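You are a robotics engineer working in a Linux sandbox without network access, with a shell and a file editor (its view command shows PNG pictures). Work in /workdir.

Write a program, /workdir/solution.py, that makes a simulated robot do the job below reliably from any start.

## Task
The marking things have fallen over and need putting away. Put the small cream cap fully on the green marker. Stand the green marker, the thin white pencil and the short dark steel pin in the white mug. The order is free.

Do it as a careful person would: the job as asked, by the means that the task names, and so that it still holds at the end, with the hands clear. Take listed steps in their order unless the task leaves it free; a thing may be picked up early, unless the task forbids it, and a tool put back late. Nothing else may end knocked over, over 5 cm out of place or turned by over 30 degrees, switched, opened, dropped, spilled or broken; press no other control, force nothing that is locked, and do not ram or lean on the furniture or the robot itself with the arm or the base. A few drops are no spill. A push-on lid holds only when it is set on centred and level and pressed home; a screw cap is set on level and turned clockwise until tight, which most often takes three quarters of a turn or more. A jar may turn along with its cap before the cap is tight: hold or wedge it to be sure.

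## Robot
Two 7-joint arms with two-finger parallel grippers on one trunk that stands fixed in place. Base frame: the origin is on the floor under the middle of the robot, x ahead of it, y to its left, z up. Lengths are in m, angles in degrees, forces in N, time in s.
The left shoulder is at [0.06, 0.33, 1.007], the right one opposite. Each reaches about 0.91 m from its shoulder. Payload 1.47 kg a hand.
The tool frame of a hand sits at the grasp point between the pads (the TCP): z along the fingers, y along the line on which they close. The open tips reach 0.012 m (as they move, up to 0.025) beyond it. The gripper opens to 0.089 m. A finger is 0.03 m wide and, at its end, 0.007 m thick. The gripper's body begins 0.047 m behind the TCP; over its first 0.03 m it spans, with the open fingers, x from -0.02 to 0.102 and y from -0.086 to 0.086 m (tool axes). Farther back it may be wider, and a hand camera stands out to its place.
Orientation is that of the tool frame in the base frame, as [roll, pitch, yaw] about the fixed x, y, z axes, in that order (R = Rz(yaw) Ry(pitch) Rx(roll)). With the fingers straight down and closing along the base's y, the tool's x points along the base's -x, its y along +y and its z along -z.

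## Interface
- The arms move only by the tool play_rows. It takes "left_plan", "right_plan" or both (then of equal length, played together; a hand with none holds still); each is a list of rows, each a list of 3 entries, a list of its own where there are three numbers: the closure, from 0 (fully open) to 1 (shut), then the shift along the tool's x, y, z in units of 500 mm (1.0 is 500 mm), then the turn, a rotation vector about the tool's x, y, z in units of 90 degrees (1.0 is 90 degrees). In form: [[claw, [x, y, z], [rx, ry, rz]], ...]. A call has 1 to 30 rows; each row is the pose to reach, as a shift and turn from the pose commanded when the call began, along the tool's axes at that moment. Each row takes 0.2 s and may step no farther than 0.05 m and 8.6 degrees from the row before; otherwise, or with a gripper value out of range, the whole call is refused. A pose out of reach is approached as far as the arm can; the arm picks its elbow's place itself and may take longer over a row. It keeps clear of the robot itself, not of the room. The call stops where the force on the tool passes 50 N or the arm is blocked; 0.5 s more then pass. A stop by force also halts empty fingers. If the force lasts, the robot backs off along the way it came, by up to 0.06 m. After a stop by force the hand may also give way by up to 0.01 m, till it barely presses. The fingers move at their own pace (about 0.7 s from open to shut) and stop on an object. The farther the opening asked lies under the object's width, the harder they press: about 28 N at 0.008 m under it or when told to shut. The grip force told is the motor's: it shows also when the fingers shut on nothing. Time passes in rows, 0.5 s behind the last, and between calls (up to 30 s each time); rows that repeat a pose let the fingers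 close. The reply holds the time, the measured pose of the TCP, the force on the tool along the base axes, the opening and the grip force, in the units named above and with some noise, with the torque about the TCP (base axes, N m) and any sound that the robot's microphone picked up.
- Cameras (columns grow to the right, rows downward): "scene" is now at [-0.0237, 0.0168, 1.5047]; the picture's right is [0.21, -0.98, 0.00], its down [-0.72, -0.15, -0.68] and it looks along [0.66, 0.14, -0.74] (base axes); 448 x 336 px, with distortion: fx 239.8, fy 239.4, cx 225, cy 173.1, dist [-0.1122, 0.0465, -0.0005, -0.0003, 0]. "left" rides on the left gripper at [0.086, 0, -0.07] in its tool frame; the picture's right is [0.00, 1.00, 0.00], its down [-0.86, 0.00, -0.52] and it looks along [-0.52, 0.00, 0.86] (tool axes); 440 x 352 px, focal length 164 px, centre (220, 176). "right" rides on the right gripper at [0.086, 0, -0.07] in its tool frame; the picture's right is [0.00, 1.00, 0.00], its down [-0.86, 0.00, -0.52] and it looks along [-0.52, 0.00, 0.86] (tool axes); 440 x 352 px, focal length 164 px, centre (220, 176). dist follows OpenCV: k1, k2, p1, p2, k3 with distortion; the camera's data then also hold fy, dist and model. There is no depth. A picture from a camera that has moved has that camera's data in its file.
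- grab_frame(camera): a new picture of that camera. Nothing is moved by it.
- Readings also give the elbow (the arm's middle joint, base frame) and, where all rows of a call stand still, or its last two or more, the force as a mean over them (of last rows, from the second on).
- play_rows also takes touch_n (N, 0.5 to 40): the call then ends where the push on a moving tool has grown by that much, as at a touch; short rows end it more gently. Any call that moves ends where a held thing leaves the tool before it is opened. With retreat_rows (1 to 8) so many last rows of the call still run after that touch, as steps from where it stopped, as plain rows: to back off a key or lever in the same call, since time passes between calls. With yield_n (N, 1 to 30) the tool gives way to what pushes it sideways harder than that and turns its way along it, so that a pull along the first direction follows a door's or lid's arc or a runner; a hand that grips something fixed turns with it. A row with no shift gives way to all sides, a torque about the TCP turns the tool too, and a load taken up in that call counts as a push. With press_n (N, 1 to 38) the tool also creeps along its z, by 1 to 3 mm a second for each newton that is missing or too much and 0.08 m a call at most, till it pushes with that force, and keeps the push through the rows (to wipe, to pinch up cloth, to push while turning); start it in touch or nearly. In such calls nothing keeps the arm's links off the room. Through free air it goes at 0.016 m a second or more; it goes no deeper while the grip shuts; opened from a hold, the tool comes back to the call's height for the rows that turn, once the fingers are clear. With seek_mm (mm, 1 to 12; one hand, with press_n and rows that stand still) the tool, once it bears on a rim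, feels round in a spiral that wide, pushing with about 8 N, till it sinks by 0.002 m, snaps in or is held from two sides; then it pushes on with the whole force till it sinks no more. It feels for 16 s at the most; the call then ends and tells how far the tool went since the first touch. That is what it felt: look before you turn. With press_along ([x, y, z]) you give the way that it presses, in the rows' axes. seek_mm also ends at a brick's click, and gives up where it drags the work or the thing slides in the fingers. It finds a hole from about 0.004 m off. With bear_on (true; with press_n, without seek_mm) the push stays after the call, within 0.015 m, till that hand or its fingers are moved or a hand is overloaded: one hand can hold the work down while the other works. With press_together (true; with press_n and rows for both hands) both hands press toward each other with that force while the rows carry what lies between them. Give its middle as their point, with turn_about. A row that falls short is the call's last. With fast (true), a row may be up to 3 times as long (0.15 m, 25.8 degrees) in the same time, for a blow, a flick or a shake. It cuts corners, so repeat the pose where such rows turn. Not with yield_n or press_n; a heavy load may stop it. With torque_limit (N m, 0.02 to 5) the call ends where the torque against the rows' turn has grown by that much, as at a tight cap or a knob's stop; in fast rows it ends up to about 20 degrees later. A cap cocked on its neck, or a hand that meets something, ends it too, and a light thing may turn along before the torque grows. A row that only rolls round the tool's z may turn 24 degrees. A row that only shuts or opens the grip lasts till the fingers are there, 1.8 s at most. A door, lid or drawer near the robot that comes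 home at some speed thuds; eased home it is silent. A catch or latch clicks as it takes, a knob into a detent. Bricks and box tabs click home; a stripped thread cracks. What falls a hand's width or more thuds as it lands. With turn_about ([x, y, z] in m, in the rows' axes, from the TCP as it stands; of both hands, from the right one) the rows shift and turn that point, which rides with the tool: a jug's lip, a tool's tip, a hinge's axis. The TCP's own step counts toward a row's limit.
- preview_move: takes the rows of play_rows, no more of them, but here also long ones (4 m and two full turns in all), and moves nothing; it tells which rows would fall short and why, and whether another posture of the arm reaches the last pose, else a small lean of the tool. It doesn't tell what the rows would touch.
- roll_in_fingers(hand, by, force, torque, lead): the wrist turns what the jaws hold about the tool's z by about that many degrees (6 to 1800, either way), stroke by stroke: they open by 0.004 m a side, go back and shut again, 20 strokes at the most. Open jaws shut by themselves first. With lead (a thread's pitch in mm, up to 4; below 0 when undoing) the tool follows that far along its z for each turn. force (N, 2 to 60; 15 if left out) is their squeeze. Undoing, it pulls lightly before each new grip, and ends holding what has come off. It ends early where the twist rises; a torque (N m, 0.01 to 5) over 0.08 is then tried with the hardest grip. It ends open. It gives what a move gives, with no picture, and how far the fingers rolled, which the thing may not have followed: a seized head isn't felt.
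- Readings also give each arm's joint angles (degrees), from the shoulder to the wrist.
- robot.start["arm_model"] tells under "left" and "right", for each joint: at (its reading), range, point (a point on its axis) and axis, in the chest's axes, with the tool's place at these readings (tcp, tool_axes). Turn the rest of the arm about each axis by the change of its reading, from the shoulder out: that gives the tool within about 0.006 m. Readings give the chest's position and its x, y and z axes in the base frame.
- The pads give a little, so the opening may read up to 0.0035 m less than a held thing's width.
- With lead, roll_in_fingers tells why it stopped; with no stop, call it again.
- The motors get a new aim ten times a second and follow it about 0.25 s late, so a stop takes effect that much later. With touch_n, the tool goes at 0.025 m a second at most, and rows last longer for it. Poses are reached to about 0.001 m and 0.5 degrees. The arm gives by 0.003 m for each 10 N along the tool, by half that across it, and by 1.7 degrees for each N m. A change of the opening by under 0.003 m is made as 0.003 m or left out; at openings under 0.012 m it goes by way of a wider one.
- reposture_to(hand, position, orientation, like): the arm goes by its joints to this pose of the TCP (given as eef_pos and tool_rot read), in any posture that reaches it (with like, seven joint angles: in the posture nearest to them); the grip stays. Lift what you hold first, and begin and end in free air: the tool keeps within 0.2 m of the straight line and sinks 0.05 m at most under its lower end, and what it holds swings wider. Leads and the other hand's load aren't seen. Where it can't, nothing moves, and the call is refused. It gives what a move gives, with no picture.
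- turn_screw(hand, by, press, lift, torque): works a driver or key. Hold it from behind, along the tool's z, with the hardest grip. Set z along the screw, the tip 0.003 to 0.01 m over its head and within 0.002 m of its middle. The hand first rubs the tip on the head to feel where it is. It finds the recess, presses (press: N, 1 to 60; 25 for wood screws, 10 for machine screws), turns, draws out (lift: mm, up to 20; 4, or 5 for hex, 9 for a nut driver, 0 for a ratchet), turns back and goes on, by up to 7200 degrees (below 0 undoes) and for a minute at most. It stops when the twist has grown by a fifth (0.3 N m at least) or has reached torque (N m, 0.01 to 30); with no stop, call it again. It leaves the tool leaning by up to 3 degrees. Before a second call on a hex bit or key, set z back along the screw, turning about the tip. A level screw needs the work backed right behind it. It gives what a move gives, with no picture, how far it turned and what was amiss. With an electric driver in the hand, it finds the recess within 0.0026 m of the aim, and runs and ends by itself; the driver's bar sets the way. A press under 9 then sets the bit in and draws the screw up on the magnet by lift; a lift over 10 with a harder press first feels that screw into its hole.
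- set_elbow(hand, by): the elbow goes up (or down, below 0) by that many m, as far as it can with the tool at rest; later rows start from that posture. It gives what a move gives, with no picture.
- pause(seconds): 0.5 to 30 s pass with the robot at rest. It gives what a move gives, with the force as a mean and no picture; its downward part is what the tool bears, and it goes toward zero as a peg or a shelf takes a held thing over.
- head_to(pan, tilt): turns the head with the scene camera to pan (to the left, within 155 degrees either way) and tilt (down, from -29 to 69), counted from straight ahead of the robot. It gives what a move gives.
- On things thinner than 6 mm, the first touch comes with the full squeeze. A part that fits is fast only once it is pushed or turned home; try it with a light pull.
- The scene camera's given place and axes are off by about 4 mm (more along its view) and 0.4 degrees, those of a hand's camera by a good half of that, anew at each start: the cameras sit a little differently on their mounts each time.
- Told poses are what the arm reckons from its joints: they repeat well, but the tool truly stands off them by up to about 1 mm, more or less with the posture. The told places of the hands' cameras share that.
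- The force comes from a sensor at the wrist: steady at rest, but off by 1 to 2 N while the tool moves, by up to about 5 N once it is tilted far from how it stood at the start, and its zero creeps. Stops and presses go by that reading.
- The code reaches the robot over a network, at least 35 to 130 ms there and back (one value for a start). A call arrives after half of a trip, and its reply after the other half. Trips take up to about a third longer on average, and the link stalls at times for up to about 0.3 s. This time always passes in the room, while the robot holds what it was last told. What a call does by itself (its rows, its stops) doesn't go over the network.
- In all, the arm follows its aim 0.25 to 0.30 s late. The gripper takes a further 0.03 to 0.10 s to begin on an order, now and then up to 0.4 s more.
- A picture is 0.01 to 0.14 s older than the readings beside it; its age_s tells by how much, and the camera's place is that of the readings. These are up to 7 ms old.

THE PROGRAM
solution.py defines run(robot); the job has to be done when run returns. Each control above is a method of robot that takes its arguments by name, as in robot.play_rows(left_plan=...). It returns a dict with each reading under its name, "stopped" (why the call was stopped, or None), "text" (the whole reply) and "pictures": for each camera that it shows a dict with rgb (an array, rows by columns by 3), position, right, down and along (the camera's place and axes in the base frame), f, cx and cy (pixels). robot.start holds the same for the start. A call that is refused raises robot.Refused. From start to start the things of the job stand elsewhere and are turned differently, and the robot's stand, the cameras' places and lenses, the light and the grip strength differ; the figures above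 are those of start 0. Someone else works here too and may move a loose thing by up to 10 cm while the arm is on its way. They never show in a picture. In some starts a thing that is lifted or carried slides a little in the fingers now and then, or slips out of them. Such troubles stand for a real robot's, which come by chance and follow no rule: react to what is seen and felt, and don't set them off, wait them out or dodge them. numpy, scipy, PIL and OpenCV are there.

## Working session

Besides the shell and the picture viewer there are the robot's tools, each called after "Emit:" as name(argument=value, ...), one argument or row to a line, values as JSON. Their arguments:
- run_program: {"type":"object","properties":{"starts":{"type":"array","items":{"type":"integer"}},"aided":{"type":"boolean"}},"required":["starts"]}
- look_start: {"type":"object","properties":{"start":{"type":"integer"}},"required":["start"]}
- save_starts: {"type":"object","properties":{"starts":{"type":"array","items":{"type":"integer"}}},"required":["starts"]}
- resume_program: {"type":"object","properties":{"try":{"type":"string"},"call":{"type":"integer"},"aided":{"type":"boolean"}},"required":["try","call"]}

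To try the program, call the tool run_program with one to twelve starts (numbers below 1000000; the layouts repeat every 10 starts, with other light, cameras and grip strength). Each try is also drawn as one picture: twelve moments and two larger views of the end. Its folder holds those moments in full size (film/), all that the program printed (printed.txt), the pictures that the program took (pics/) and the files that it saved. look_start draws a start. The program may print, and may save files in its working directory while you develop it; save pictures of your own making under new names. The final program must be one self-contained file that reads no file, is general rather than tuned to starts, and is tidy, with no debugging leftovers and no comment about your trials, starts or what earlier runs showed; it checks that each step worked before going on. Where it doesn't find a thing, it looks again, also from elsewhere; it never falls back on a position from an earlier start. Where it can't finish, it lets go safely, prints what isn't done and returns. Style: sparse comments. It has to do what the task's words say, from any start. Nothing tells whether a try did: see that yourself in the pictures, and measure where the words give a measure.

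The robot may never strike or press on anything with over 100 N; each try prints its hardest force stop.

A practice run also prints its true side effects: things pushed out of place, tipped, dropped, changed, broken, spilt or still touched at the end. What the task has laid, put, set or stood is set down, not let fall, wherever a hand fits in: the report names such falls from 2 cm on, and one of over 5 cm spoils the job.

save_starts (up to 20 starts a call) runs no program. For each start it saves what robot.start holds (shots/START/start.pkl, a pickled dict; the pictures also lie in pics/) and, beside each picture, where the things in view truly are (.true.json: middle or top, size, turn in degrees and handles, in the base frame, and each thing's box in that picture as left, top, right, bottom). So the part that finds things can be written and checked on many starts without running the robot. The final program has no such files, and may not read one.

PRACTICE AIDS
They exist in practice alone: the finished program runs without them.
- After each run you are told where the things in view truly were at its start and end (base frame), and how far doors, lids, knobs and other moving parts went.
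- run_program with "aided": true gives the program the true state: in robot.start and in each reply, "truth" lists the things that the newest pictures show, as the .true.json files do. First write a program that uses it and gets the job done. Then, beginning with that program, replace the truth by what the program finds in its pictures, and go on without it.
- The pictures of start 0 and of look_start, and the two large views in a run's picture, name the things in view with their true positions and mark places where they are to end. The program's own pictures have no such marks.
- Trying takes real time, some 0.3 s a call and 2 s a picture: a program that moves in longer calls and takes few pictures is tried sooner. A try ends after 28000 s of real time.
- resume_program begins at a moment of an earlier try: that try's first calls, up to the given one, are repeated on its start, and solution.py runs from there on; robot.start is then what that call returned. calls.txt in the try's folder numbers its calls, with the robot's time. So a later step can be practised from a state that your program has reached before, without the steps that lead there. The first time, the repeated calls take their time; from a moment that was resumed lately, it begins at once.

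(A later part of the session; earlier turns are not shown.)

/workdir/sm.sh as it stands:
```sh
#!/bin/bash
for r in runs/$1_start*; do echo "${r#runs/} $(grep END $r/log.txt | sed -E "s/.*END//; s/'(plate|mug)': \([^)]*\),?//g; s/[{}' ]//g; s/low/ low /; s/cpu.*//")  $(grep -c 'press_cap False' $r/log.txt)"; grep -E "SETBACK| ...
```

Emit:
run_program(
  starts=[230,231,232,233,234,235,236,237,238,239],
  aided=true,
)

```text
start 230: the program ran to its end; ended at 940 s after 383 calls; force stops 0; side effects: marker/cap on the floor; picture: runs/050_start230/film.png
truly, at the start (base frame, m): timber marker middle [0.521, 0.159, 0.876], turned -90.0 degrees; water mug middle [0.679, -0.086, 0.91], turned -148.0 degrees; mechanical pencil middle [0.493, 0.039, 0.874], turned -90.0 degrees; steel pin middle [0.497, -0.06, 0.875], turned -90.0 degrees; marker cap middle [0.53, -0.131, 0.897], turned -90.0 degrees
truly, at the end (base frame, m): timber marker middle [0.521, 0.159, 0.876], turned -90.0 degrees; water mug middle [0.622, -0.103, 0.91], turned -147.0 degrees; mechanical pencil middle [0.493, 0.039, 0.874], turned -90.0 degrees; steel pin middle [0.497, -0.06, 0.875], turned -90.0 degrees; pale end board middle [0.683, 0.385, 0.879], turned -128.0 degrees
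the cap is not where it seemed to be; looking again
the cap is not where it seemed to be; looking again
the cap is not where it seemed to be; looking again
the cap is not where it seemed to be; looking again
the cap is not where it seemed to be; looking again
the cap is not where it seemed to be; looking again
the cap is not where it seemed to be; looking again
the cap is not where it seemed to be; looking again
the cap is not where it seemed to be; looking again
the cap is not where it seemed to be; looking again
the cap is not where it seemed to be; looking again
the cap was not where the fingers closed; looking again
Not done: the cap is not on the marker

start 231: the program ran to its end; ended at 826 s after 353 calls; force stops 0; side effects: none; picture: runs/050_start231/film.png
truly, at the start (base frame, m): timber marker middle [0.571, 0.209, 0.876], turned -90.0 degrees; water mug middle [0.734, -0.041, 0.91], turned -142.0 degrees; mechanical pencil middle [0.543, 0.089, 0.874], turned -90.0 degrees; steel pin middle [0.547, -0.01, 0.875], turned -90.0 degrees; marker cap middle [0.58, -0.081, 0.897], turned -90.0 degrees
truly, at the end (base frame, m): timber marker middle [0.549, 0.154, 0.877], turned -90.0 degrees; water mug middle [0.734, -0.041, 0.91], turned -142.0 degrees; mechanical pencil middle [0.543, 0.089, 0.874], turned -90.0 degrees; steel pin middle [0.547, -0.01, 0.875], turned -90.0 degrees; marker cap middle [0.614, 0.155, 0.878], turned 90.0 degrees; pale end board middle [0.733, 0.435, 0.879], turned -128.0 degrees
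the cap is not where it seemed to be; looking again
the cap is not where it seemed to be; looking again
the cap is not where it seemed to be; looking again
the cap is not where it seemed to be; looking again
the cap is not where it seemed to be; looking again
the cap is not where it seemed to be; looking again
the cap is not where it seemed to be; looking again
the marker is not where it seemed to be; looking again

start 232: the program ran to its end; ended at 218 s after 119 calls; force stops 0; side effects: none; picture: runs/050_start232/film.png
truly, at the start (base frame, m): timber marker middle [0.521, 0.109, 0.876], turned -90.0 degrees; water mug middle [0.691, 0.088, 0.91], turned 169.0 degrees; mechanical pencil middle [0.493, -0.011, 0.874], turned -90.0 degrees; steel pin middle [0.497, -0.11, 0.875], turned -90.0 degrees; marker cap middle [0.53, -0.181, 0.897], turned -90.0 degrees
truly, at the end (base frame, m): timber marker middle [0.499, 0.073, 0.877], turned -60.0 degrees; water mug middle [0.691, 0.088, 0.91], turned 169.0 degrees; mechanical pencil middle [0.493, -0.011, 0.874], turned -90.0 degrees; steel pin middle [0.497, -0.11, 0.875], turned -90.0 degrees; pale end board middle [0.683, 0.335, 0.879], turned -128.0 degrees; marker cap middle [0.555, 0.106, 0.878], turned 120.0 degrees

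start 233: the program ran to its end; ended at 558 s after 324 calls; force stops 0; side effects: none; picture: runs/050_start233/film.png
truly, at the start (base frame, m): timber marker middle [0.571, 0.209, 0.876], turned -90.0 degrees; water mug middle [0.723, 0.044, 0.91], turned 83.0 degrees; mechanical pencil middle [0.543, 0.089, 0.874], turned -90.0 degrees; steel pin middle [0.548, -0.01, 0.875], turned -90.0 degrees; marker cap middle [0.58, -0.081, 0.897], turned -90.0 degrees
truly, at the end (base frame, m): timber marker middle [0.548, 0.157, 0.877], turned -90.0 degrees; water mug middle [0.723, 0.044, 0.91], turned 83.0 degrees; mechanical pencil middle [0.543, 0.089, 0.874], turned -90.0 degrees; steel pin middle [0.548, -0.01, 0.875], turned -90.0 degrees; marker cap middle [0.614, 0.156, 0.878], turned -90.0 degrees; pale end board middle [0.733, 0.435, 0.879], turned -128.0 degrees
the cap slipped out of the right hand; looking again
the cap has moved; looking again
the cap has moved; looking again

start 234: the program ran to its end; ended at 66 s after 31 calls; force stops 0; side effects: none; picture: runs/050_start234/film.png
truly, at the start (base frame, m): timber marker middle [0.521, 0.159, 0.876], turned -90.0 degrees; water mug middle [0.687, -0.006, 0.91], turned -157.0 degrees; mechanical pencil middle [0.493, 0.039, 0.874], turned -90.0 degrees; steel pin middle [0.497, -0.06, 0.875], turned -90.0 degrees; marker cap middle [0.53, -0.131, 0.897], turned -90.0 degrees
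truly, at the end (base frame, m): timber marker middle [0.521, 0.159, 0.876], turned -90.0 degrees; water mug middle [0.687, -0.006, 0.91], turned -157.0 degrees; mechanical pencil middle [0.493, 0.039, 0.874], turned -90.0 degrees; steel pin middle [0.497, -0.06, 0.875], turned -90.0 degrees; marker cap middle [0.529, -0.129, 0.878], turned 91.0 degrees; pale end board middle [0.683, 0.385, 0.879], turned -128.0 degrees
CRASH

start 235: the program ran to its end; ended at 238 s after 139 calls; force stops 0; side effects: none; picture: runs/050_start235/film.png
truly, at the start (base frame, m): timber marker middle [0.471, 0.209, 0.876], turned -90.0 degrees; water mug middle [0.587, -0.067, 0.91], turned -50.0 degrees; mechanical pencil middle [0.443, 0.089, 0.874], turned -90.0 degrees; steel pin middle [0.447, -0.01, 0.875], turned -90.0 degrees; marker cap middle [0.48, -0.081, 0.897], turned -90.0 degrees
truly, at the end (base frame, m): timber marker middle [0.449, 0.179, 0.877], turned -90.0 degrees; water mug middle [0.599, 0.017, 0.91], turned -50.0 degrees; mechanical pencil middle [0.461, 0.129, 0.874], turned -90.0 degrees; steel pin middle [0.447, -0.01, 0.875], turned -90.0 degrees; marker cap middle [0.515, 0.179, 0.878], turned 91.0 degrees; pale end board middle [0.633, 0.435, 0.879], turned -128.0 degrees

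start 236: the program ran to its end; ended at 263 s after 153 calls; force stops 0; side effects: none; picture: runs/050_start236/film.png
truly, at the start (base frame, m): timber marker middle [0.521, 0.159, 0.876], turned -90.0 degrees; water mug middle [0.659, -0.048, 0.91], turned 91.0 degrees; mechanical pencil middle [0.493, 0.039, 0.874], turned -90.0 degrees; steel pin middle [0.497, -0.06, 0.875], turned -90.0 degrees; marker cap middle [0.53, -0.131, 0.897], turned -90.0 degrees
truly, at the end (base frame, m): timber marker middle [0.5, 0.099, 0.877], turned -60.0 degrees; water mug middle [0.659, -0.048, 0.91], turned 91.0 degrees; mechanical pencil middle [0.51, 0.055, 0.874], turned -60.0 degrees; steel pin middle [0.497, -0.06, 0.875], turned -90.0 degrees; pale end board middle [0.683, 0.385, 0.879], turned -128.0 degrees; marker cap middle [0.556, 0.132, 0.878], turned 120.0 degrees

start 237: the program ran to its end; ended at 242 s after 155 calls; force stops 0; side effects: none; picture: runs/050_start237/film.png
truly, at the start (base frame, m): timber marker middle [0.571, 0.159, 0.876], turned -90.0 degrees; water mug middle [0.741, 0.015, 0.91], turned 37.0 degrees; mechanical pencil middle [0.543, 0.039, 0.874], turned -90.0 degrees; steel pin middle [0.547, -0.06, 0.875], turned -90.0 degrees; marker cap middle [0.58, -0.131, 0.897], turned -90.0 degrees
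truly, at the end (base frame, m): timber marker middle [0.549, 0.105, 0.877], turned -90.0 degrees; water mug middle [0.741, 0.015, 0.91], turned 37.0 degrees; mechanical pencil middle [0.543, 0.039, 0.874], turned -90.0 degrees; steel pin middle [0.547, -0.06, 0.875], turned -90.0 degrees; pale end board middle [0.733, 0.385, 0.879], turned -128.0 degrees; marker cap middle [0.614, 0.106, 0.878], turned 90.0 degrees

start 238: the program ran to its end; ended at 587 s after 330 calls; force stops 0; side effects: none; picture: runs/050_start238/film.png
truly, at the start (base frame, m): timber marker middle [0.521, 0.159, 0.876], turned -90.0 degrees; water mug middle [0.684, -0.114, 0.91], turned 117.0 degrees; mechanical pencil middle [0.493, 0.039, 0.874], turned -90.0 degrees; steel pin middle [0.497, -0.06, 0.875], turned -90.0 degrees; marker cap middle [0.53, -0.131, 0.897], turned -90.0 degrees
truly, at the end (base frame, m): timber marker middle [0.5, 0.024, 0.877], turned -60.0 degrees; water mug middle [0.684, -0.114, 0.91], turned 117.0 degrees; mechanical pencil middle [0.635, 0.104, 0.874], turned -150.0 degrees; steel pin middle [0.497, -0.06, 0.875], turned -90.0 degrees; pale end board middle [0.683, 0.385, 0.879], turned -128.0 degrees; marker cap middle [0.557, 0.056, 0.877], turned -60.0 degrees
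the cap slipped out of the right hand; looking again
the cap has moved; looking again
the cap slipped out of the right hand; looking again

start 239: the program ran to its end; ended at 243 s after 128 calls; force stops 0; side effects: none; picture: runs/050_start239/film.png
truly, at the start (base frame, m): timber marker middle [0.521, 0.109, 0.876], turned -90.0 degrees; water mug middle [0.641, -0.198, 0.91], turned -14.0 degrees; mechanical pencil middle [0.493, -0.011, 0.874], turned -90.0 degrees; steel pin middle [0.498, -0.11, 0.875], turned -90.0 degrees; marker cap middle [0.53, -0.181, 0.897], turned -90.0 degrees
truly, at the end (base frame, m): timber marker middle [0.5, 0.054, 0.877], turned -90.0 degrees; water mug middle [0.641, -0.198, 0.91], turned -14.0 degrees; mechanical pencil middle [0.493, -0.011, 0.874], turned -90.0 degrees; steel pin middle [0.486, -0.071, 0.875], turned -90.0 degrees; pale end board middle [0.683, 0.335, 0.879], turned -128.0 degrees; marker cap middle [0.565, 0.053, 0.878], turned 177.0 degrees
```

```bash
cd /workdir && ./sm.sh 050; for s in 230 231; do echo == $s; grep -v "^\[.*  slide" runs/050_start$s/log.txt | cut -c1-200 | head -70; done
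```

```text
050_start230 marker:(90,0.869),pencil:(90,0.87),pin:(90,0.869),cap:(40,0.878), low 1.184  0
     [31] heard thud stop 
     [50] SETBACK pick the cap is not where it seemed to be
     [77] SETBACK pick the cap is not where it seemed to be
     [114] SETBACK pick the cap is not where it seemed to be
     [141] SETBACK pick the cap is not where it seemed to be
     [168] SETBACK pick the cap is not where it seemed to be
     [195] SETBACK pick the cap is not where it seemed to be
     [222] SETBACK pick the cap is not where it seemed to be
050_start231 marker:(89,0.868),pencil:(90,0.87),pin:(90,0.869),cap:(89,0.87), low 1.1112  0
     [62] SETBACK pick the cap is not where it seemed to be
     [89] SETBACK pick the cap is not where it seemed to be
     [116] SETBACK pick the cap is not where it seemed to be
     [143] SETBACK pick the cap is not where it seemed to be
     [170] SETBACK pick the cap is not where it seemed to be
     [197] SETBACK pick the cap is not where it seemed to be
     [224] SETBACK pick the cap is not where it seemed to be
     [275] SETBACK pick the marker is not where it seemed to be
050_start232 marker:(89,0.868),pencil:(90,0.87),pin:(90,0.869),cap:(89,0.87) low 1.204  0
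050_start233 marker:(89,0.869),pencil:(90,0.87),pin:(90,0.869),cap:(89,0.87), low 1.169  0
     [98] SETBACK cap_marker the cap slipped out of the right hand
     [157] SETBACK grasp the cap has moved
     [195] SETBACK grasp the cap has moved
050_start234 marker:(90,0.869),pencil:(90,0.87),pin:(90,0.869),cap:(90,0.87) low 1.25  0
     [31] CRASH Traceback (most recent call last):
050_start235 marker:(89,0.868),pencil:(90,0.87),pin:(90,0.869),cap:(89,0.867) low 1.2232  0
050_start236 marker:(89,0.869),pencil:(90,0.87),pin:(90,0.869),cap:(89,0.87) low 1.1959  0
050_start237 marker:(89,0.869),pencil:(90,0.87),pin:(90,0.869),cap:(89,0.87) low 1.155  1
050_start238 marker:(90,0.869),pencil:(90,0.87),pin:(90,0.869),cap:(90,0.866), low 1.1867  0
     [100] SETBACK cap_marker the cap slipped out of the right hand
     [170] SETBACK grasp the cap has moved
     [223] heard thud stop stopped in row 11 (right hand): the held thing left the tool; the commanded pose is now the measur
     [223] SETBACK put_down the cap slipped out of the right hand
050_start239 marker:(90,0.868),pencil:(90,0.87),pin:(90,0.869),cap:(90,0.87), low 1.2219  0
== 230
[18] find_lying find marker n=1 0.74 err [ 2.5 -0.2 -3. ] tilt 90 hd 0/0
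[18] find_mug survey n=6 0.71 [-0.4 -0.4] table 0.8695
[18] find_lying find marker n=6 0.73 err [1.3 0.2 0. ] tilt 90 hd -0/0
[18] find_lying find pencil n=6 0.77 err [ 2.5  1.  -0.8] tilt 90 hd -0/0
[18] find_lying find pin n=6 0.87 err [ 2.   0.8 -0.5] tilt 90 hd -0/0
[18] find_standing_cap find n=6 0.86 err [0.6 3.9 0. ] tilt 0 hd 0/0
[18] done survey 
[18] done choose_grasp cap right cap interim False cost 0.16 yaw 90
[19] MOVED water mug [0.679, -0.086, 0.91] -> [0.622, -0.103, 0.91] yaw -148.0 -147.0 tilt 0 0 travel go
[22] find_standing_cap find n=2 0.87 err [-1.   1.4  0. ] tilt 0 hd 0/0
[22] done choose_grasp cap right cap interim False cost 0.16 yaw 90
[25] find_standing_cap confirm n=1 0.90 err [-0.1  2.5  0. ] tilt 0 hd 0/0
[28] in hand marker cap right [-1.2 -0.2 24.1] model [ 0.4  0.  25. ] tilt 0 exp 0 op 0.0148
[28] done grasp 
[28] done pick 
[31] heard thud stop 
[48] find_mug survey n=6 0.93 [-0.7 -0.4] table 0.8695
[48] find_lying find marker n=6 0.74 err [ 1.8 -0.5  0. ] tilt 90 hd 0/0
[48] find_lying find pencil n=6 0.79 err [ 2.8  0.6 -0.8] tilt 90 hd -0/0
[48] find_lying find pin n=6 0.87 err [ 1.5  0.5 -0.5] tilt 90 hd 0/0
[48] find_standing_cap find n=6 0.24 err [  1.3 214.7  -7. ] tilt 40 hd 0/-42
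[48] find_lying find cap n=6 0.51 err [195.   86.3 -27.5] tilt 40 hd -8/-42
[48] done survey 
[48] done choose_grasp cap right cap interim True cost 3.57 yaw -8
[50] find_standing_cap find n=1 0.17 err [ 71.8 171.7  -7. ] tilt 40 hd 0/-42
[50] find_lying find cap n=1 0.51 err [162.7 107.1 -27.5] tilt 40 hd 91/-42
[50] SETBACK pick the cap is not where it seemed to be
[65] find_mug survey n=6 0.93 [-0.9  0.2] table 0.8695
[65] find_lying find marker n=6 0.76 err [ 1.3 -0.4  0. ] tilt 90 hd -0/0
[65] find_lying find pencil n=6 0.80 err [ 2.5  0.7 -0.8] tilt 90 hd -0/0
[65] find_lying find pin n=6 0.88 err [ 2.   0.6 -0.5] tilt 90 hd 1/0
[65] find_standing_cap find n=6 0.25 err [  1.1 214.9  -7. ] tilt 40 hd 0/-42
[65] find_lying find cap n=6 0.41 err [161.  187.5 -27.5] tilt 40 hd 96/-42
[75] find_standing_cap find n=4 0.20 err [119.2 486.2  -7. ] tilt 40 hd 0/-42
[75] find_lying find cap n=4 0.48 err [203.5 363.  -27.5] tilt 40 hd 4/-42
[75] done survey 
[75] done choose_grasp cap left cap interim True cost 7.40 yaw 4
[77] find_standing_cap find n=1 0.22 err [130.5 471.5  -7. ] tilt 40 hd 0/-42
[77] find_lying find cap n=1 0.44 err [121.3 473.  -27.5] tilt 40 hd 0/-42
[77] SETBACK pick the cap is not where it seemed to be
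[92] find_mug survey n=6 0.93 [-0.8  0.3] table 0.8695
[92] find_lying find marker n=6 0.76 err [ 1.5 -0.2  0. ] tilt 90 hd -0/0
[92] find_lying find pencil n=6 0.79 err [ 2.5  0.9 -0.8] tilt 90 hd -0/0
[92] find_lying find pin n=6 0.88 err [ 1.8  0.8 -0.5] tilt 90 hd 0/0
[92] find_standing_cap find n=6 0.25 err [  1.1 215.1  -7. ] tilt 40 hd 0/-42
[92] find_lying find cap n=6 0.40 err [161.2 189.  -27.5] tilt 40 hd 94/-42
[102] find_standing_cap find n=4 0.23 err [118.4 485.6  -7. ] tilt 40 hd 0/-42
[102] find_lying find cap n=4 0.42 err [233.  362.3 -27.5] tilt 40 hd -5/-42
[112] find_standing_cap find n=4 0.31 err [230.4  32.4  -7. ] tilt 40 hd 0/-42
[112] find_lying find cap n=4 0.59 err [-43.  476.  -27.5] tilt 40 hd 1/-42
[112] done survey 
[112] done choose_grasp cap left cap interim True cost 3.54 yaw 1
[114] find_standing_cap find n=1 0.50 err [ 30.1 519.3  -7. ] tilt 40 hd 0/-42
[114] find_lying find cap n=1 0.59 err [-160.   472.1  -27.5] tilt 40 hd 174/-42
[114] SETBACK pick the cap is not where it seemed to be
[129] find_mug survey n=6 0.92 [-0.8  0. ] table 0.8695
[129] find_lying find marker n=6 0.76 err [ 1.5 -0.4  0. ] tilt 90 hd 0/0
[129] find_lying find pencil n=6 0.80 err [ 2.5  0.7 -0.8] tilt 90 hd -0/0
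[129] find_lying find pin n=6 0.87 err [ 1.8  0.5 -0.5] tilt 90 hd 0/0
[129] find_standing_cap find n=6 0.26 err [  1.3 214.9  -7. ] tilt 40 hd 0/-42
[129] find_lying find cap n=6 0.41 err [161.3 185.5 -27.5] tilt 40 hd 89/-42
[139] find_standing_cap find n=4 0.22 err [116.9 485.8  -7. ] tilt 40 hd 0/-42
[139] find_lying find cap n=4 0.53 err [202.5 362.4 -27.5] tilt 40 hd 6/-42
[139] done survey 
[139] done choose_grasp cap left cap interim True cost 7.36 yaw 6
[141] find_standing_cap find n=1 0.23 err [131.2 486.6  -7. ] tilt 40 hd 0/-42
[141] find_lying find cap n=1 0.41 err [121.8 473.6 -27.5] tilt 40 hd -1/-42
[141] SETBACK pick the cap is not where it seemed to be
[156] find_mug survey n=6 0.93 [-0.9  0.3] table 0.8695
[156] find_lying find marker n=6 0.76 err [ 1.5 -0.2  0. ] tilt 90 hd -0/0
== 231
[18] find_lying find marker n=1 0.58 err [ 0.5  1.8 -1.5] tilt 90 hd -0/0
[18] find_mug survey n=6 0.68 [0.9 3. ] table 0.8660
[18] find_lying find marker n=6 0.67 err [ 2.   2.1 -3.5] tilt 90 hd 1/0
[18] find_lying find pencil n=6 0.76 err [ 3.   2.9 -4.3] tilt 90 hd -0/0
[18] find_lying find pin n=6 0.87 err [ 2.3  1.9 -4. ] tilt 90 hd 0/0
[18] find_standing_cap find n=6 0.84 err [ 0.6  3.  -3.5] tilt 0 hd 0/0
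[18] done survey 
[18] done choose_grasp cap right cap interim False cost 0.18 yaw 90
[22] find_standing_cap find n=2 0.88 err [-0.9 -0.2 -3.5] tilt 0 hd 0/0
[22] done choose_grasp cap right cap interim False cost 0.17 yaw 90
[27] find_standing_cap confirm n=1 0.87 err [-0.9  1.4 -3.5] tilt 0 hd 0/0
[30] in hand marker cap right [ 1.   0.6 21.5] model [ 0.7  0.  26. ] tilt 0 exp 0 op 0.0148
[30] done grasp 
[30] done pick 
[33] MOVED marker cap [0.664, 0.135, 0.903] -> [0.658, 0.16, 0.878] yaw -80.0 -79.0 tilt 40 87 FAULT run
[50] find_mug survey n=6 0.68 [0.9 2.6] table 0.8660
[50] find_lying find marker n=6 0.66 err [ 1.   1.3 -3.5] tilt 90 hd 0/0
[50] find_lying find pencil n=6 0.77 err [ 3.   2.7 -4.3] tilt 90 hd 0/0
[50] find_lying find pin n=6 0.87 err [ 2.5  1.6 -4. ] tilt 90 hd 1/0
[50] find_standing_cap find n=6 0.24 err [145.4 178.6  15.5] tilt 87 hd 0/11
[50] find_lying find cap n=6 0.25 err [ 5.   5.5 -5. ] tilt 87 hd 98/11
[60] find_standing_cap find n=4 0.26 err [  -9.5 -129.8   15.5] tilt 87 hd 0/11
[60] find_lying find cap n=4 0.54 err [149.4 -86.2  -5. ] tilt 87 hd 92/11
[60] done survey 
[60] done choose_grasp cap left cap interim True cost 6.52 yaw -88
[62] find_standing_cap find n=1 0.53 err [ 173.3 -102.1   15.5] tilt 87 hd 0/11
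[62] find_lying find cap n=1 0.37 err [154.8 -78.   -5. ] tilt 87 hd 90/11
[62] SETBACK pick the cap is not where it seemed to be
[77] find_mug survey n=6 0.69 [1.  3.3] table 0.8660
[77] find_lying find marker n=6 0.65 err [ 1.3  2.7 -3.5] tilt 90 hd 0/0
[77] find_lying find pencil n=6 0.74 err [ 2.8  2.9 -4.3] tilt 90 hd 0/0
[77] find_lying find pin n=6 0.82 err [ 2.5  1.7 -4. ] tilt 90 hd 0/0
[77] find_standing_cap find n=6 0.26 err [144.8 177.9  15.5] tilt 87 hd 0/11
[77] find_lying find cap n=6 0.25 err [-130.7 -153.8   -5. ] tilt 87 hd 3/11
[87] find_standing_cap find n=4 0.26 err [-110.2  -75.8   15.5] tilt 87 hd 0/11
[87] find_lying find cap n=4 0.48 err [148.8 -86.2  -5. ] tilt 87 hd 95/11
[87] done survey 
[87] done choose_grasp cap left cap interim True cost 6.49 yaw -85
[89] find_standing_cap find n=1 0.45 err [ 129.8 -168.1   15.5] tilt 87 hd 0/11
[89] find_lying find cap n=1 0.35 err [132.5  -8.5  -5. ] tilt 87 hd 87/11
[89] SETBACK pick the cap is not where it seemed to be
[104] find_mug survey n=6 0.67 [0.8 3.2] table 0.8660
[104] find_lying find marker n=6 0.69 err [ 1.   3.2 -3.5] tilt 90 hd 0/0
[104] find_lying find pencil n=6 0.76 err [ 2.8  2.7 -4.3] tilt 90 hd 0/0
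[104] find_lying find pin n=6 0.86 err [ 2.8  1.7 -4. ] tilt 90 hd 0/0
[104] find_standing_cap find n=6 0.26 err [144.6 177.1  15.5] tilt 87 hd 0/11
[104] find_lying find cap n=6 0.25 err [ 4.2  5.6 -5. ] tilt 87 hd 97/11
[114] find_standing_cap find n=4 0.27 err [  -9.3 -129.8   15.5] tilt 87 hd 0/11
[114] find_lying find cap n=4 0.48 err [148.3 -86.5  -5. ] tilt 87 hd 92/11
[114] done survey 
[114] done choose_grasp cap left cap interim True cost 6.48 yaw -88
[116] find_standing_cap find n=1 0.46 err [167.9 -98.   15.5] tilt 87 hd 0/11
[116] find_lying find cap n=1 0.34 err [132.2 -48.7  -5. ] tilt 87 hd 88/11
[116] SETBACK pick the cap is not where it seemed to be
[131] find_mug survey n=6 0.69 [0.8 3.4] table 0.8660
[131] find_lying find marker n=6 0.71 err [ 0.8  3.2 -3.5] tilt 90 hd 0/0
[131] find_lying find pencil n=6 0.76 err [ 2.8  2.9 -4.3] tilt 90 hd 0/0
[131] find_lying find pin n=6 0.87 err [ 2.   2.2 -4. ] tilt 90 hd 0/0
[131] find_standing_cap find n=6 0.24 err [-317.6 -175.4   15.5] tilt 87 hd 0/11
[131] find_lying find cap n=6 0.26 err [-131.2 -154.    -5. ] tilt 87 hd 3/11
[141] find_standing_cap find n=4 0.25 err [  -8.9 -129.4   15.5] tilt 87 hd 0/11
[141] find_lying find cap n=4 0.53 err [149.4 -84.   -5. ] tilt 87 hd 93/11
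[141] done survey 
[141] done choose_grasp cap left cap interim True cost 6.55 yaw -87
[143] find_standing_cap find n=1 0.52 err [ 168.8 -100.7   15.5] tilt 87 hd 0/11
[143] find_lying find cap n=1 0.32 err [  50.3 -219.5   -5. ] tilt 87 hd 88/11
[143] SETBACK pick the cap is not where it seemed to be
[158] find_mug survey n=6 0.70 [0.9 4.1] table 0.8660
[158] find_lying find marker n=6 0.68 err [ 2.3  3.  -3.5] tilt 90 hd 0/0
[158] find_lying find pencil n=6 0.72 err [ 2.8  2.9 -4.3] tilt 90 hd 0/0
```

```bash
cd /workdir && cat vdev.py; ls runs/050_start231 | head -80 | tr '\n' ' '; grep -v "^\[.*  slide" runs/050_start231/log.txt | cut -c1-200 | sed -n '120,200p'
```

```text
import pickle, glob
exec(open('/workdir/src/a_geometry.py').read()); exec(open('/workdir/src/c_vision.py').read())
from dev import save, tile
def pose_of(st, side): return Pose(np.array(st[side+'_eef_pos']), Rotation.from_euler('xyz', st[side+'_tool_rot'], degrees=True).as_matrix())
def load(f, shift=None):
    d = pickle.load(open(f,'rb')); side=d['side']
    if shift is None: shift = d['shift'] if 'shift' in d else cal(f.rsplit('/',1)[0])[side]
    if 'pic' not in d: d['pic'] = dict(rgb=d['rgb'], f=d['f'], cx=d['centre'][0]+0.5, cy=d['centre'][1]+0.5)
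    d['P'] = Picture(d['pic'], pose_of(d['state'], side), d['state'][side+'_opening'], shift); d['opening']=d['state'][side+'_opening']
    d['rgb'] = np.asarray(d['pic']['rgb'])
    return d
_c={}
def cal(run):
    if run not in _c:
        _c[run]={}
        for f in sorted(glob.glob(run+'/p*_survey.pkl'))[:2]:
            d=load(f,np.zeros(3)); _c[run][d['side']]=camera_shift(d['P'],d['opening'])
    return _c[run]
NAMES = {"pin": "steel pin", "pencil": "mechanical pencil", "marker": "timber marker", "cap": "marker cap", "capped marker": "timber marker"}
def true_rod(T, kind):
    t = T[NAMES[kind]]
    up = toward(t['yaw'] + 90) if t['tilt'] > 45 else Z
    L = LENGTH['marker' if kind == 'capped marker' else kind]
    return Rod(kind, np.array(t['centre']) - up * L / 2, up)
def true_mug(T):
    t=T['water mug']; return flat(t['centre']) - 0.016 * toward(t['yaw']) + 0.87 * Z
def rgb(log): return np.nan_to_num(np.exp(log)-10).clip(0,255).astype(np.uint8)
def one(run, n): return load(glob.glob(f'/workdir/runs/{run}/p{n:03d}_*.pkl')[0])
def crop(d, point, r=60, k=3):
    u,v = d['P'].pixels(np.asarray(point,float)).round().astype(int)
    im = np.pad(d['rgb'], ((400,400),(400,400),(0,0)))[v+400-r:v+400+r, u+400-r:u+400+r]
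    return cv2.resize(im, None, fx=k, fy=k, interpolation=cv2.INTER_CUBIC)
import json
from PIL import Image
def fin(run, n, opening=0.089, shift=np.zeros(3)):
    f = glob.glob(f'/workdir/runs/{run}/pics/{n:03d}_[lr]*.png')[0]; j = json.load(open(f[:-4] + '.json'))
    A = np.array([j['right'], j['down'], j['along']]); R = Rotation.from_matrix((np.linalg.inv(CAMERA_AXES) @ A).T).as_matrix()
    pose = Pose(np.array(j['position']) - R @ CAMERA, R); j['rgb'] = np.array(Image.open(f).convert('RGB'))
    return dict(P=Picture(j, pose, opening, shift), rgb=j['rgb'], side=f.split('_')[-1][:-4], n=n)
def fins(run, ns, cal, opening=0.089):
    sh = {}
    for n in cal:
        d = fin(run, n); sh[d['side']] = camera_shift(d['P'], 0.089)
    return [fin(run, n, opening, sh[fin(run, n)['side']]) for n in ns]
def sheet(ds, name, cols=3, k=1):
    ims = []
    for d in ds:
        im = cv2.resize(d['rgb'], None, fx=k, fy=k, interpolation=cv2.INTER_CUBIC); cv2.putText(im, f"{d.get('n', '')} {d['side']}", (4, 14), 0, 0.5, (255, 0, 0), 1); ims.append(im)
    while len(ims) % cols: ims.append(ims[0] * 0)
    Image.fromarray(np.vstack([np.hstack(ims[i:i + cols]) for i in range(0, len(ims), cols)])).save(f'/workdir/v/{name}.png')
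calls.txt ck000_survey.txt ck018_pick.txt ck034_survey.txt ck060_cap_marker.txt ck060_pick.txt ck062_survey.txt ck087_cap_marker.txt ck087_pick.txt ck089_survey.txt ck114_cap_marker.txt ck114_pick.txt ck116_survey.txt ck141_cap_marker.txt ck141_pick.txt ck143_survey.txt ck168_cap_marker.txt ck168_pick.txt ck170_survey.txt ck195_cap_marker.txt ck195_pick.txt ck197_survey.txt ck222_cap_marker.txt ck222_pick.txt ck224_survey.txt ck249_cap_marker.txt ck249_pick.txt ck268_put_down.txt ck273_pick.txt ck275_survey.txt ck291_cap_marker.txt ck291_pick.txt ck302_pick.txt ck345_put_down.txt film film.png log.txt p001_overview.pkl p002_overview.pkl p003_overview.pkl p004_overview.pkl p005_overview.pkl p006_overview.pkl p007_inspect.pkl p008_inspect.pkl p009_confirm.pkl p010_overview.pkl p011_overview.pkl p012_overview.pkl p013_overview.pkl p014_overview.pkl p015_overview.pkl p016_overview.pkl p017_overview.pkl p018_overview.pkl p019_overview.pkl p020_inspect.pkl p021_overview.pkl p022_overview.pkl p023_overview.pkl p024_overview.pkl p025_overview.pkl p026_overview.pkl p027_overview.pkl p028_overview.pkl p029_overview.pkl p030_overview.pkl p031_inspect.pkl p032_overview.pkl p033_overview.pkl p034_overview.pkl p035_overview.pkl p036_overview.pkl p037_overview.pkl p038_overview.pkl p039_overview.pkl p040_overview.pkl p041_overview.pkl p042_inspect.pkl p043_overview.pkl [253] find_standing_cap find n=1 0.69 err [ 8.9 22.  15.5] tilt 87 hd 0/11
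[253] find_lying find cap n=1 0.80 err [ 0.6 -0.1 -5. ] tilt 87 hd 103/11
[253] done choose_grasp cap left cap interim True cost 4.02 yaw 103
[255] find_standing_cap find n=1 0.43 err [131.8  37.9  15.5] tilt 87 hd 0/11
[255] find_lying find cap n=1 0.96 err [ 0.2  2.5 -5. ] tilt 87 hd 101/11
[257] mouth_sign mouth_first -0.26 hd 101
[259] mouth_sign mouth_first 0.86 hd -79
[259] done choose_grasp cap left cap interim True cost 3.75 yaw -79
[261] MOVED timber marker [0.571, 0.209, 0.876] -> [0.656, 0.219, 0.877] yaw -90.0 -90.0 tilt 90 90 travel go
[262] fit_lying confirm cap 0.61 err [ 0.6  4.4 -5. ] tilt 87 hd -80/11
[262] fit_lying confirm cap 0.61 err [ 0.6  4.4 -5. ] tilt 87 hd -80/11
[264] done lower 1.6
[266] fit_lying confirm cap 0.60 err [-0.1  3.8 -2.4] tilt 87 hd -81/11
[266] fit_lying confirm cap 0.67 err [ 2.1 -7.3 -2.4] tilt 87 hd -75/11
[268] in hand marker cap left [ 2.3  0.4 16.4] model [-0.8  0.  18.9] tilt 88 exp 90 op 0.0148
[268] done grasp 
[271] done lower 0.2
[273] done put_down 
[273] done choose_grasp cap right cap interim False cost 0.32 yaw -30
[273] done pick 
[273] done choose_grasp marker left marker interim False cost 0.17 yaw -0
[275] find_lying find marker n=1 0.00 
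[275] SETBACK pick the marker is not where it seemed to be
[291] find_mug survey n=6 0.73 [-1.5  3.9] table 0.8686
[291] find_lying find marker n=6 0.73 err [ 2.   1.5 -1.9] tilt 90 hd -0/0
[291] find_lying find pencil n=6 0.74 err [ 2.5  2.4 -1.7] tilt 90 hd -0/0
[291] find_lying find pin n=6 0.81 err [ 1.3  1.6 -1.4] tilt 90 hd 1/0
[291] find_standing_cap find n=6 0.24 err [288.9 183.4  18.1] tilt 87 hd 0/60
[291] find_lying find cap n=6 0.50 err [-1.6  3.1 -2.4] tilt 87 hd 151/60
[291] done survey 
[291] done choose_grasp cap right cap interim False cost 0.30 yaw 151
[291] done pick 
[291] done choose_grasp marker left marker interim False cost 0.19 yaw -0
[293] find_lying find marker n=1 0.81 err [-0.7  2.4 -1.9] tilt 90 hd -0/0
[293] done choose_grasp marker left marker interim False cost 0.19 yaw -0
[296] fit_lying confirm marker 0.88 err [-1.3  2.  -1.9] tilt 90 hd 0/0
[296] fit_lying confirm marker 0.88 err [-1.3  2.  -1.9] tilt 90 hd 0/0
[298] done lower -0.6
[300] fit_lying confirm marker 0.78 err [-2.5  2.3 -1.5] tilt 90 hd 0/0
[300] fit_lying confirm marker 0.78 err [-2.5  2.3 -1.5] tilt 90 hd 0/0
[302] in hand timber marker left [ 2.9  1.5 19.3] model [ 2.7  0.  19.7] tilt 90 exp 90 op 0.0129
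[302] done grasp 
[302] done pick 
[302] done choose_grasp cap right cap interim False cost 2.64 yaw 151
[305] find_standing_cap find n=1 0.29 err [-20.6 127.5  18.5] tilt 87 hd 0/60
[305] find_lying find cap n=1 0.92 err [-1.8  0.9 -2. ] tilt 87 hd 149/60
[307] mouth_sign mouth_first -0.26 hd 149
[307] TIGHT right view [68. 45. 78. -9.] start [ 60.  36.  78. 213.] goal [103. 286.  78.  -9.]
[309] mouth_sign mouth_first 0.59 hd -31
[309] done choose_grasp cap right cap interim False cost 0.30 yaw -31
[310] TIGHT right grasp [ 22. 116.  31.  -1.] start [114. 307.  69.  -9.] goal [ 22. 116.  31.  34.]
[314] fit_lying confirm cap 0.45 err [ 0.5  0.2 -2. ] tilt 87 hd -32/60
[314] fit_lying confirm cap 0.45 err [13.8 -8.1 -2. ] tilt 87 hd -32/60
[316] done lower 0.0
[318] fit_lying confirm cap 0.67 err [ 4.  -2.6 -1. ] tilt 87 hd -25/60
[318] fit_lying confirm cap 0.67 err [ 9.3 -5.1 -1. ] tilt 87 hd -25/60
[320] in hand marker cap right [-12.   -0.2  18.5] model [-12.9   0.   18.8] tilt 88 exp 90 op 0.0148
[320] done grasp 
[320] done pick 
[323] TIGHT right line_up [ 27.  38. 103.   9.] start [ 28.  39. 104. 106.] goal [ 72.  59. 103.   9.]
[327] fit_newcomer line_up cap 0.72 dfoot [-2.6 -0.   1.2] dang 2.1
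[328] fit_held_marker line_up 0.79 dtop [-4.   0.   0.5] dang 1.9
[328] PRESS dist 0.602 [16, 48, 26, 66, 22, 27, -3] [0.2931, -0.2389, 1.168] z [ 0.35  0.71 -0.61] left [24, 11, -20, 121, 77, 47, -64]
[337] heard snap stop 
[343] done press_cap True
[349] done lower 2.5
[351] done put_down 
[351] done cap_marker 
[353] END {'marker': (89, 0.868), 'mug': (0, 0.87), 'pencil': (90, 0.87), 'pin': (90, 0.869), 'cap': (89, 0.87), 'plate': (0, 0.857)} low 1.1112 cpu 322 time 826.2
```

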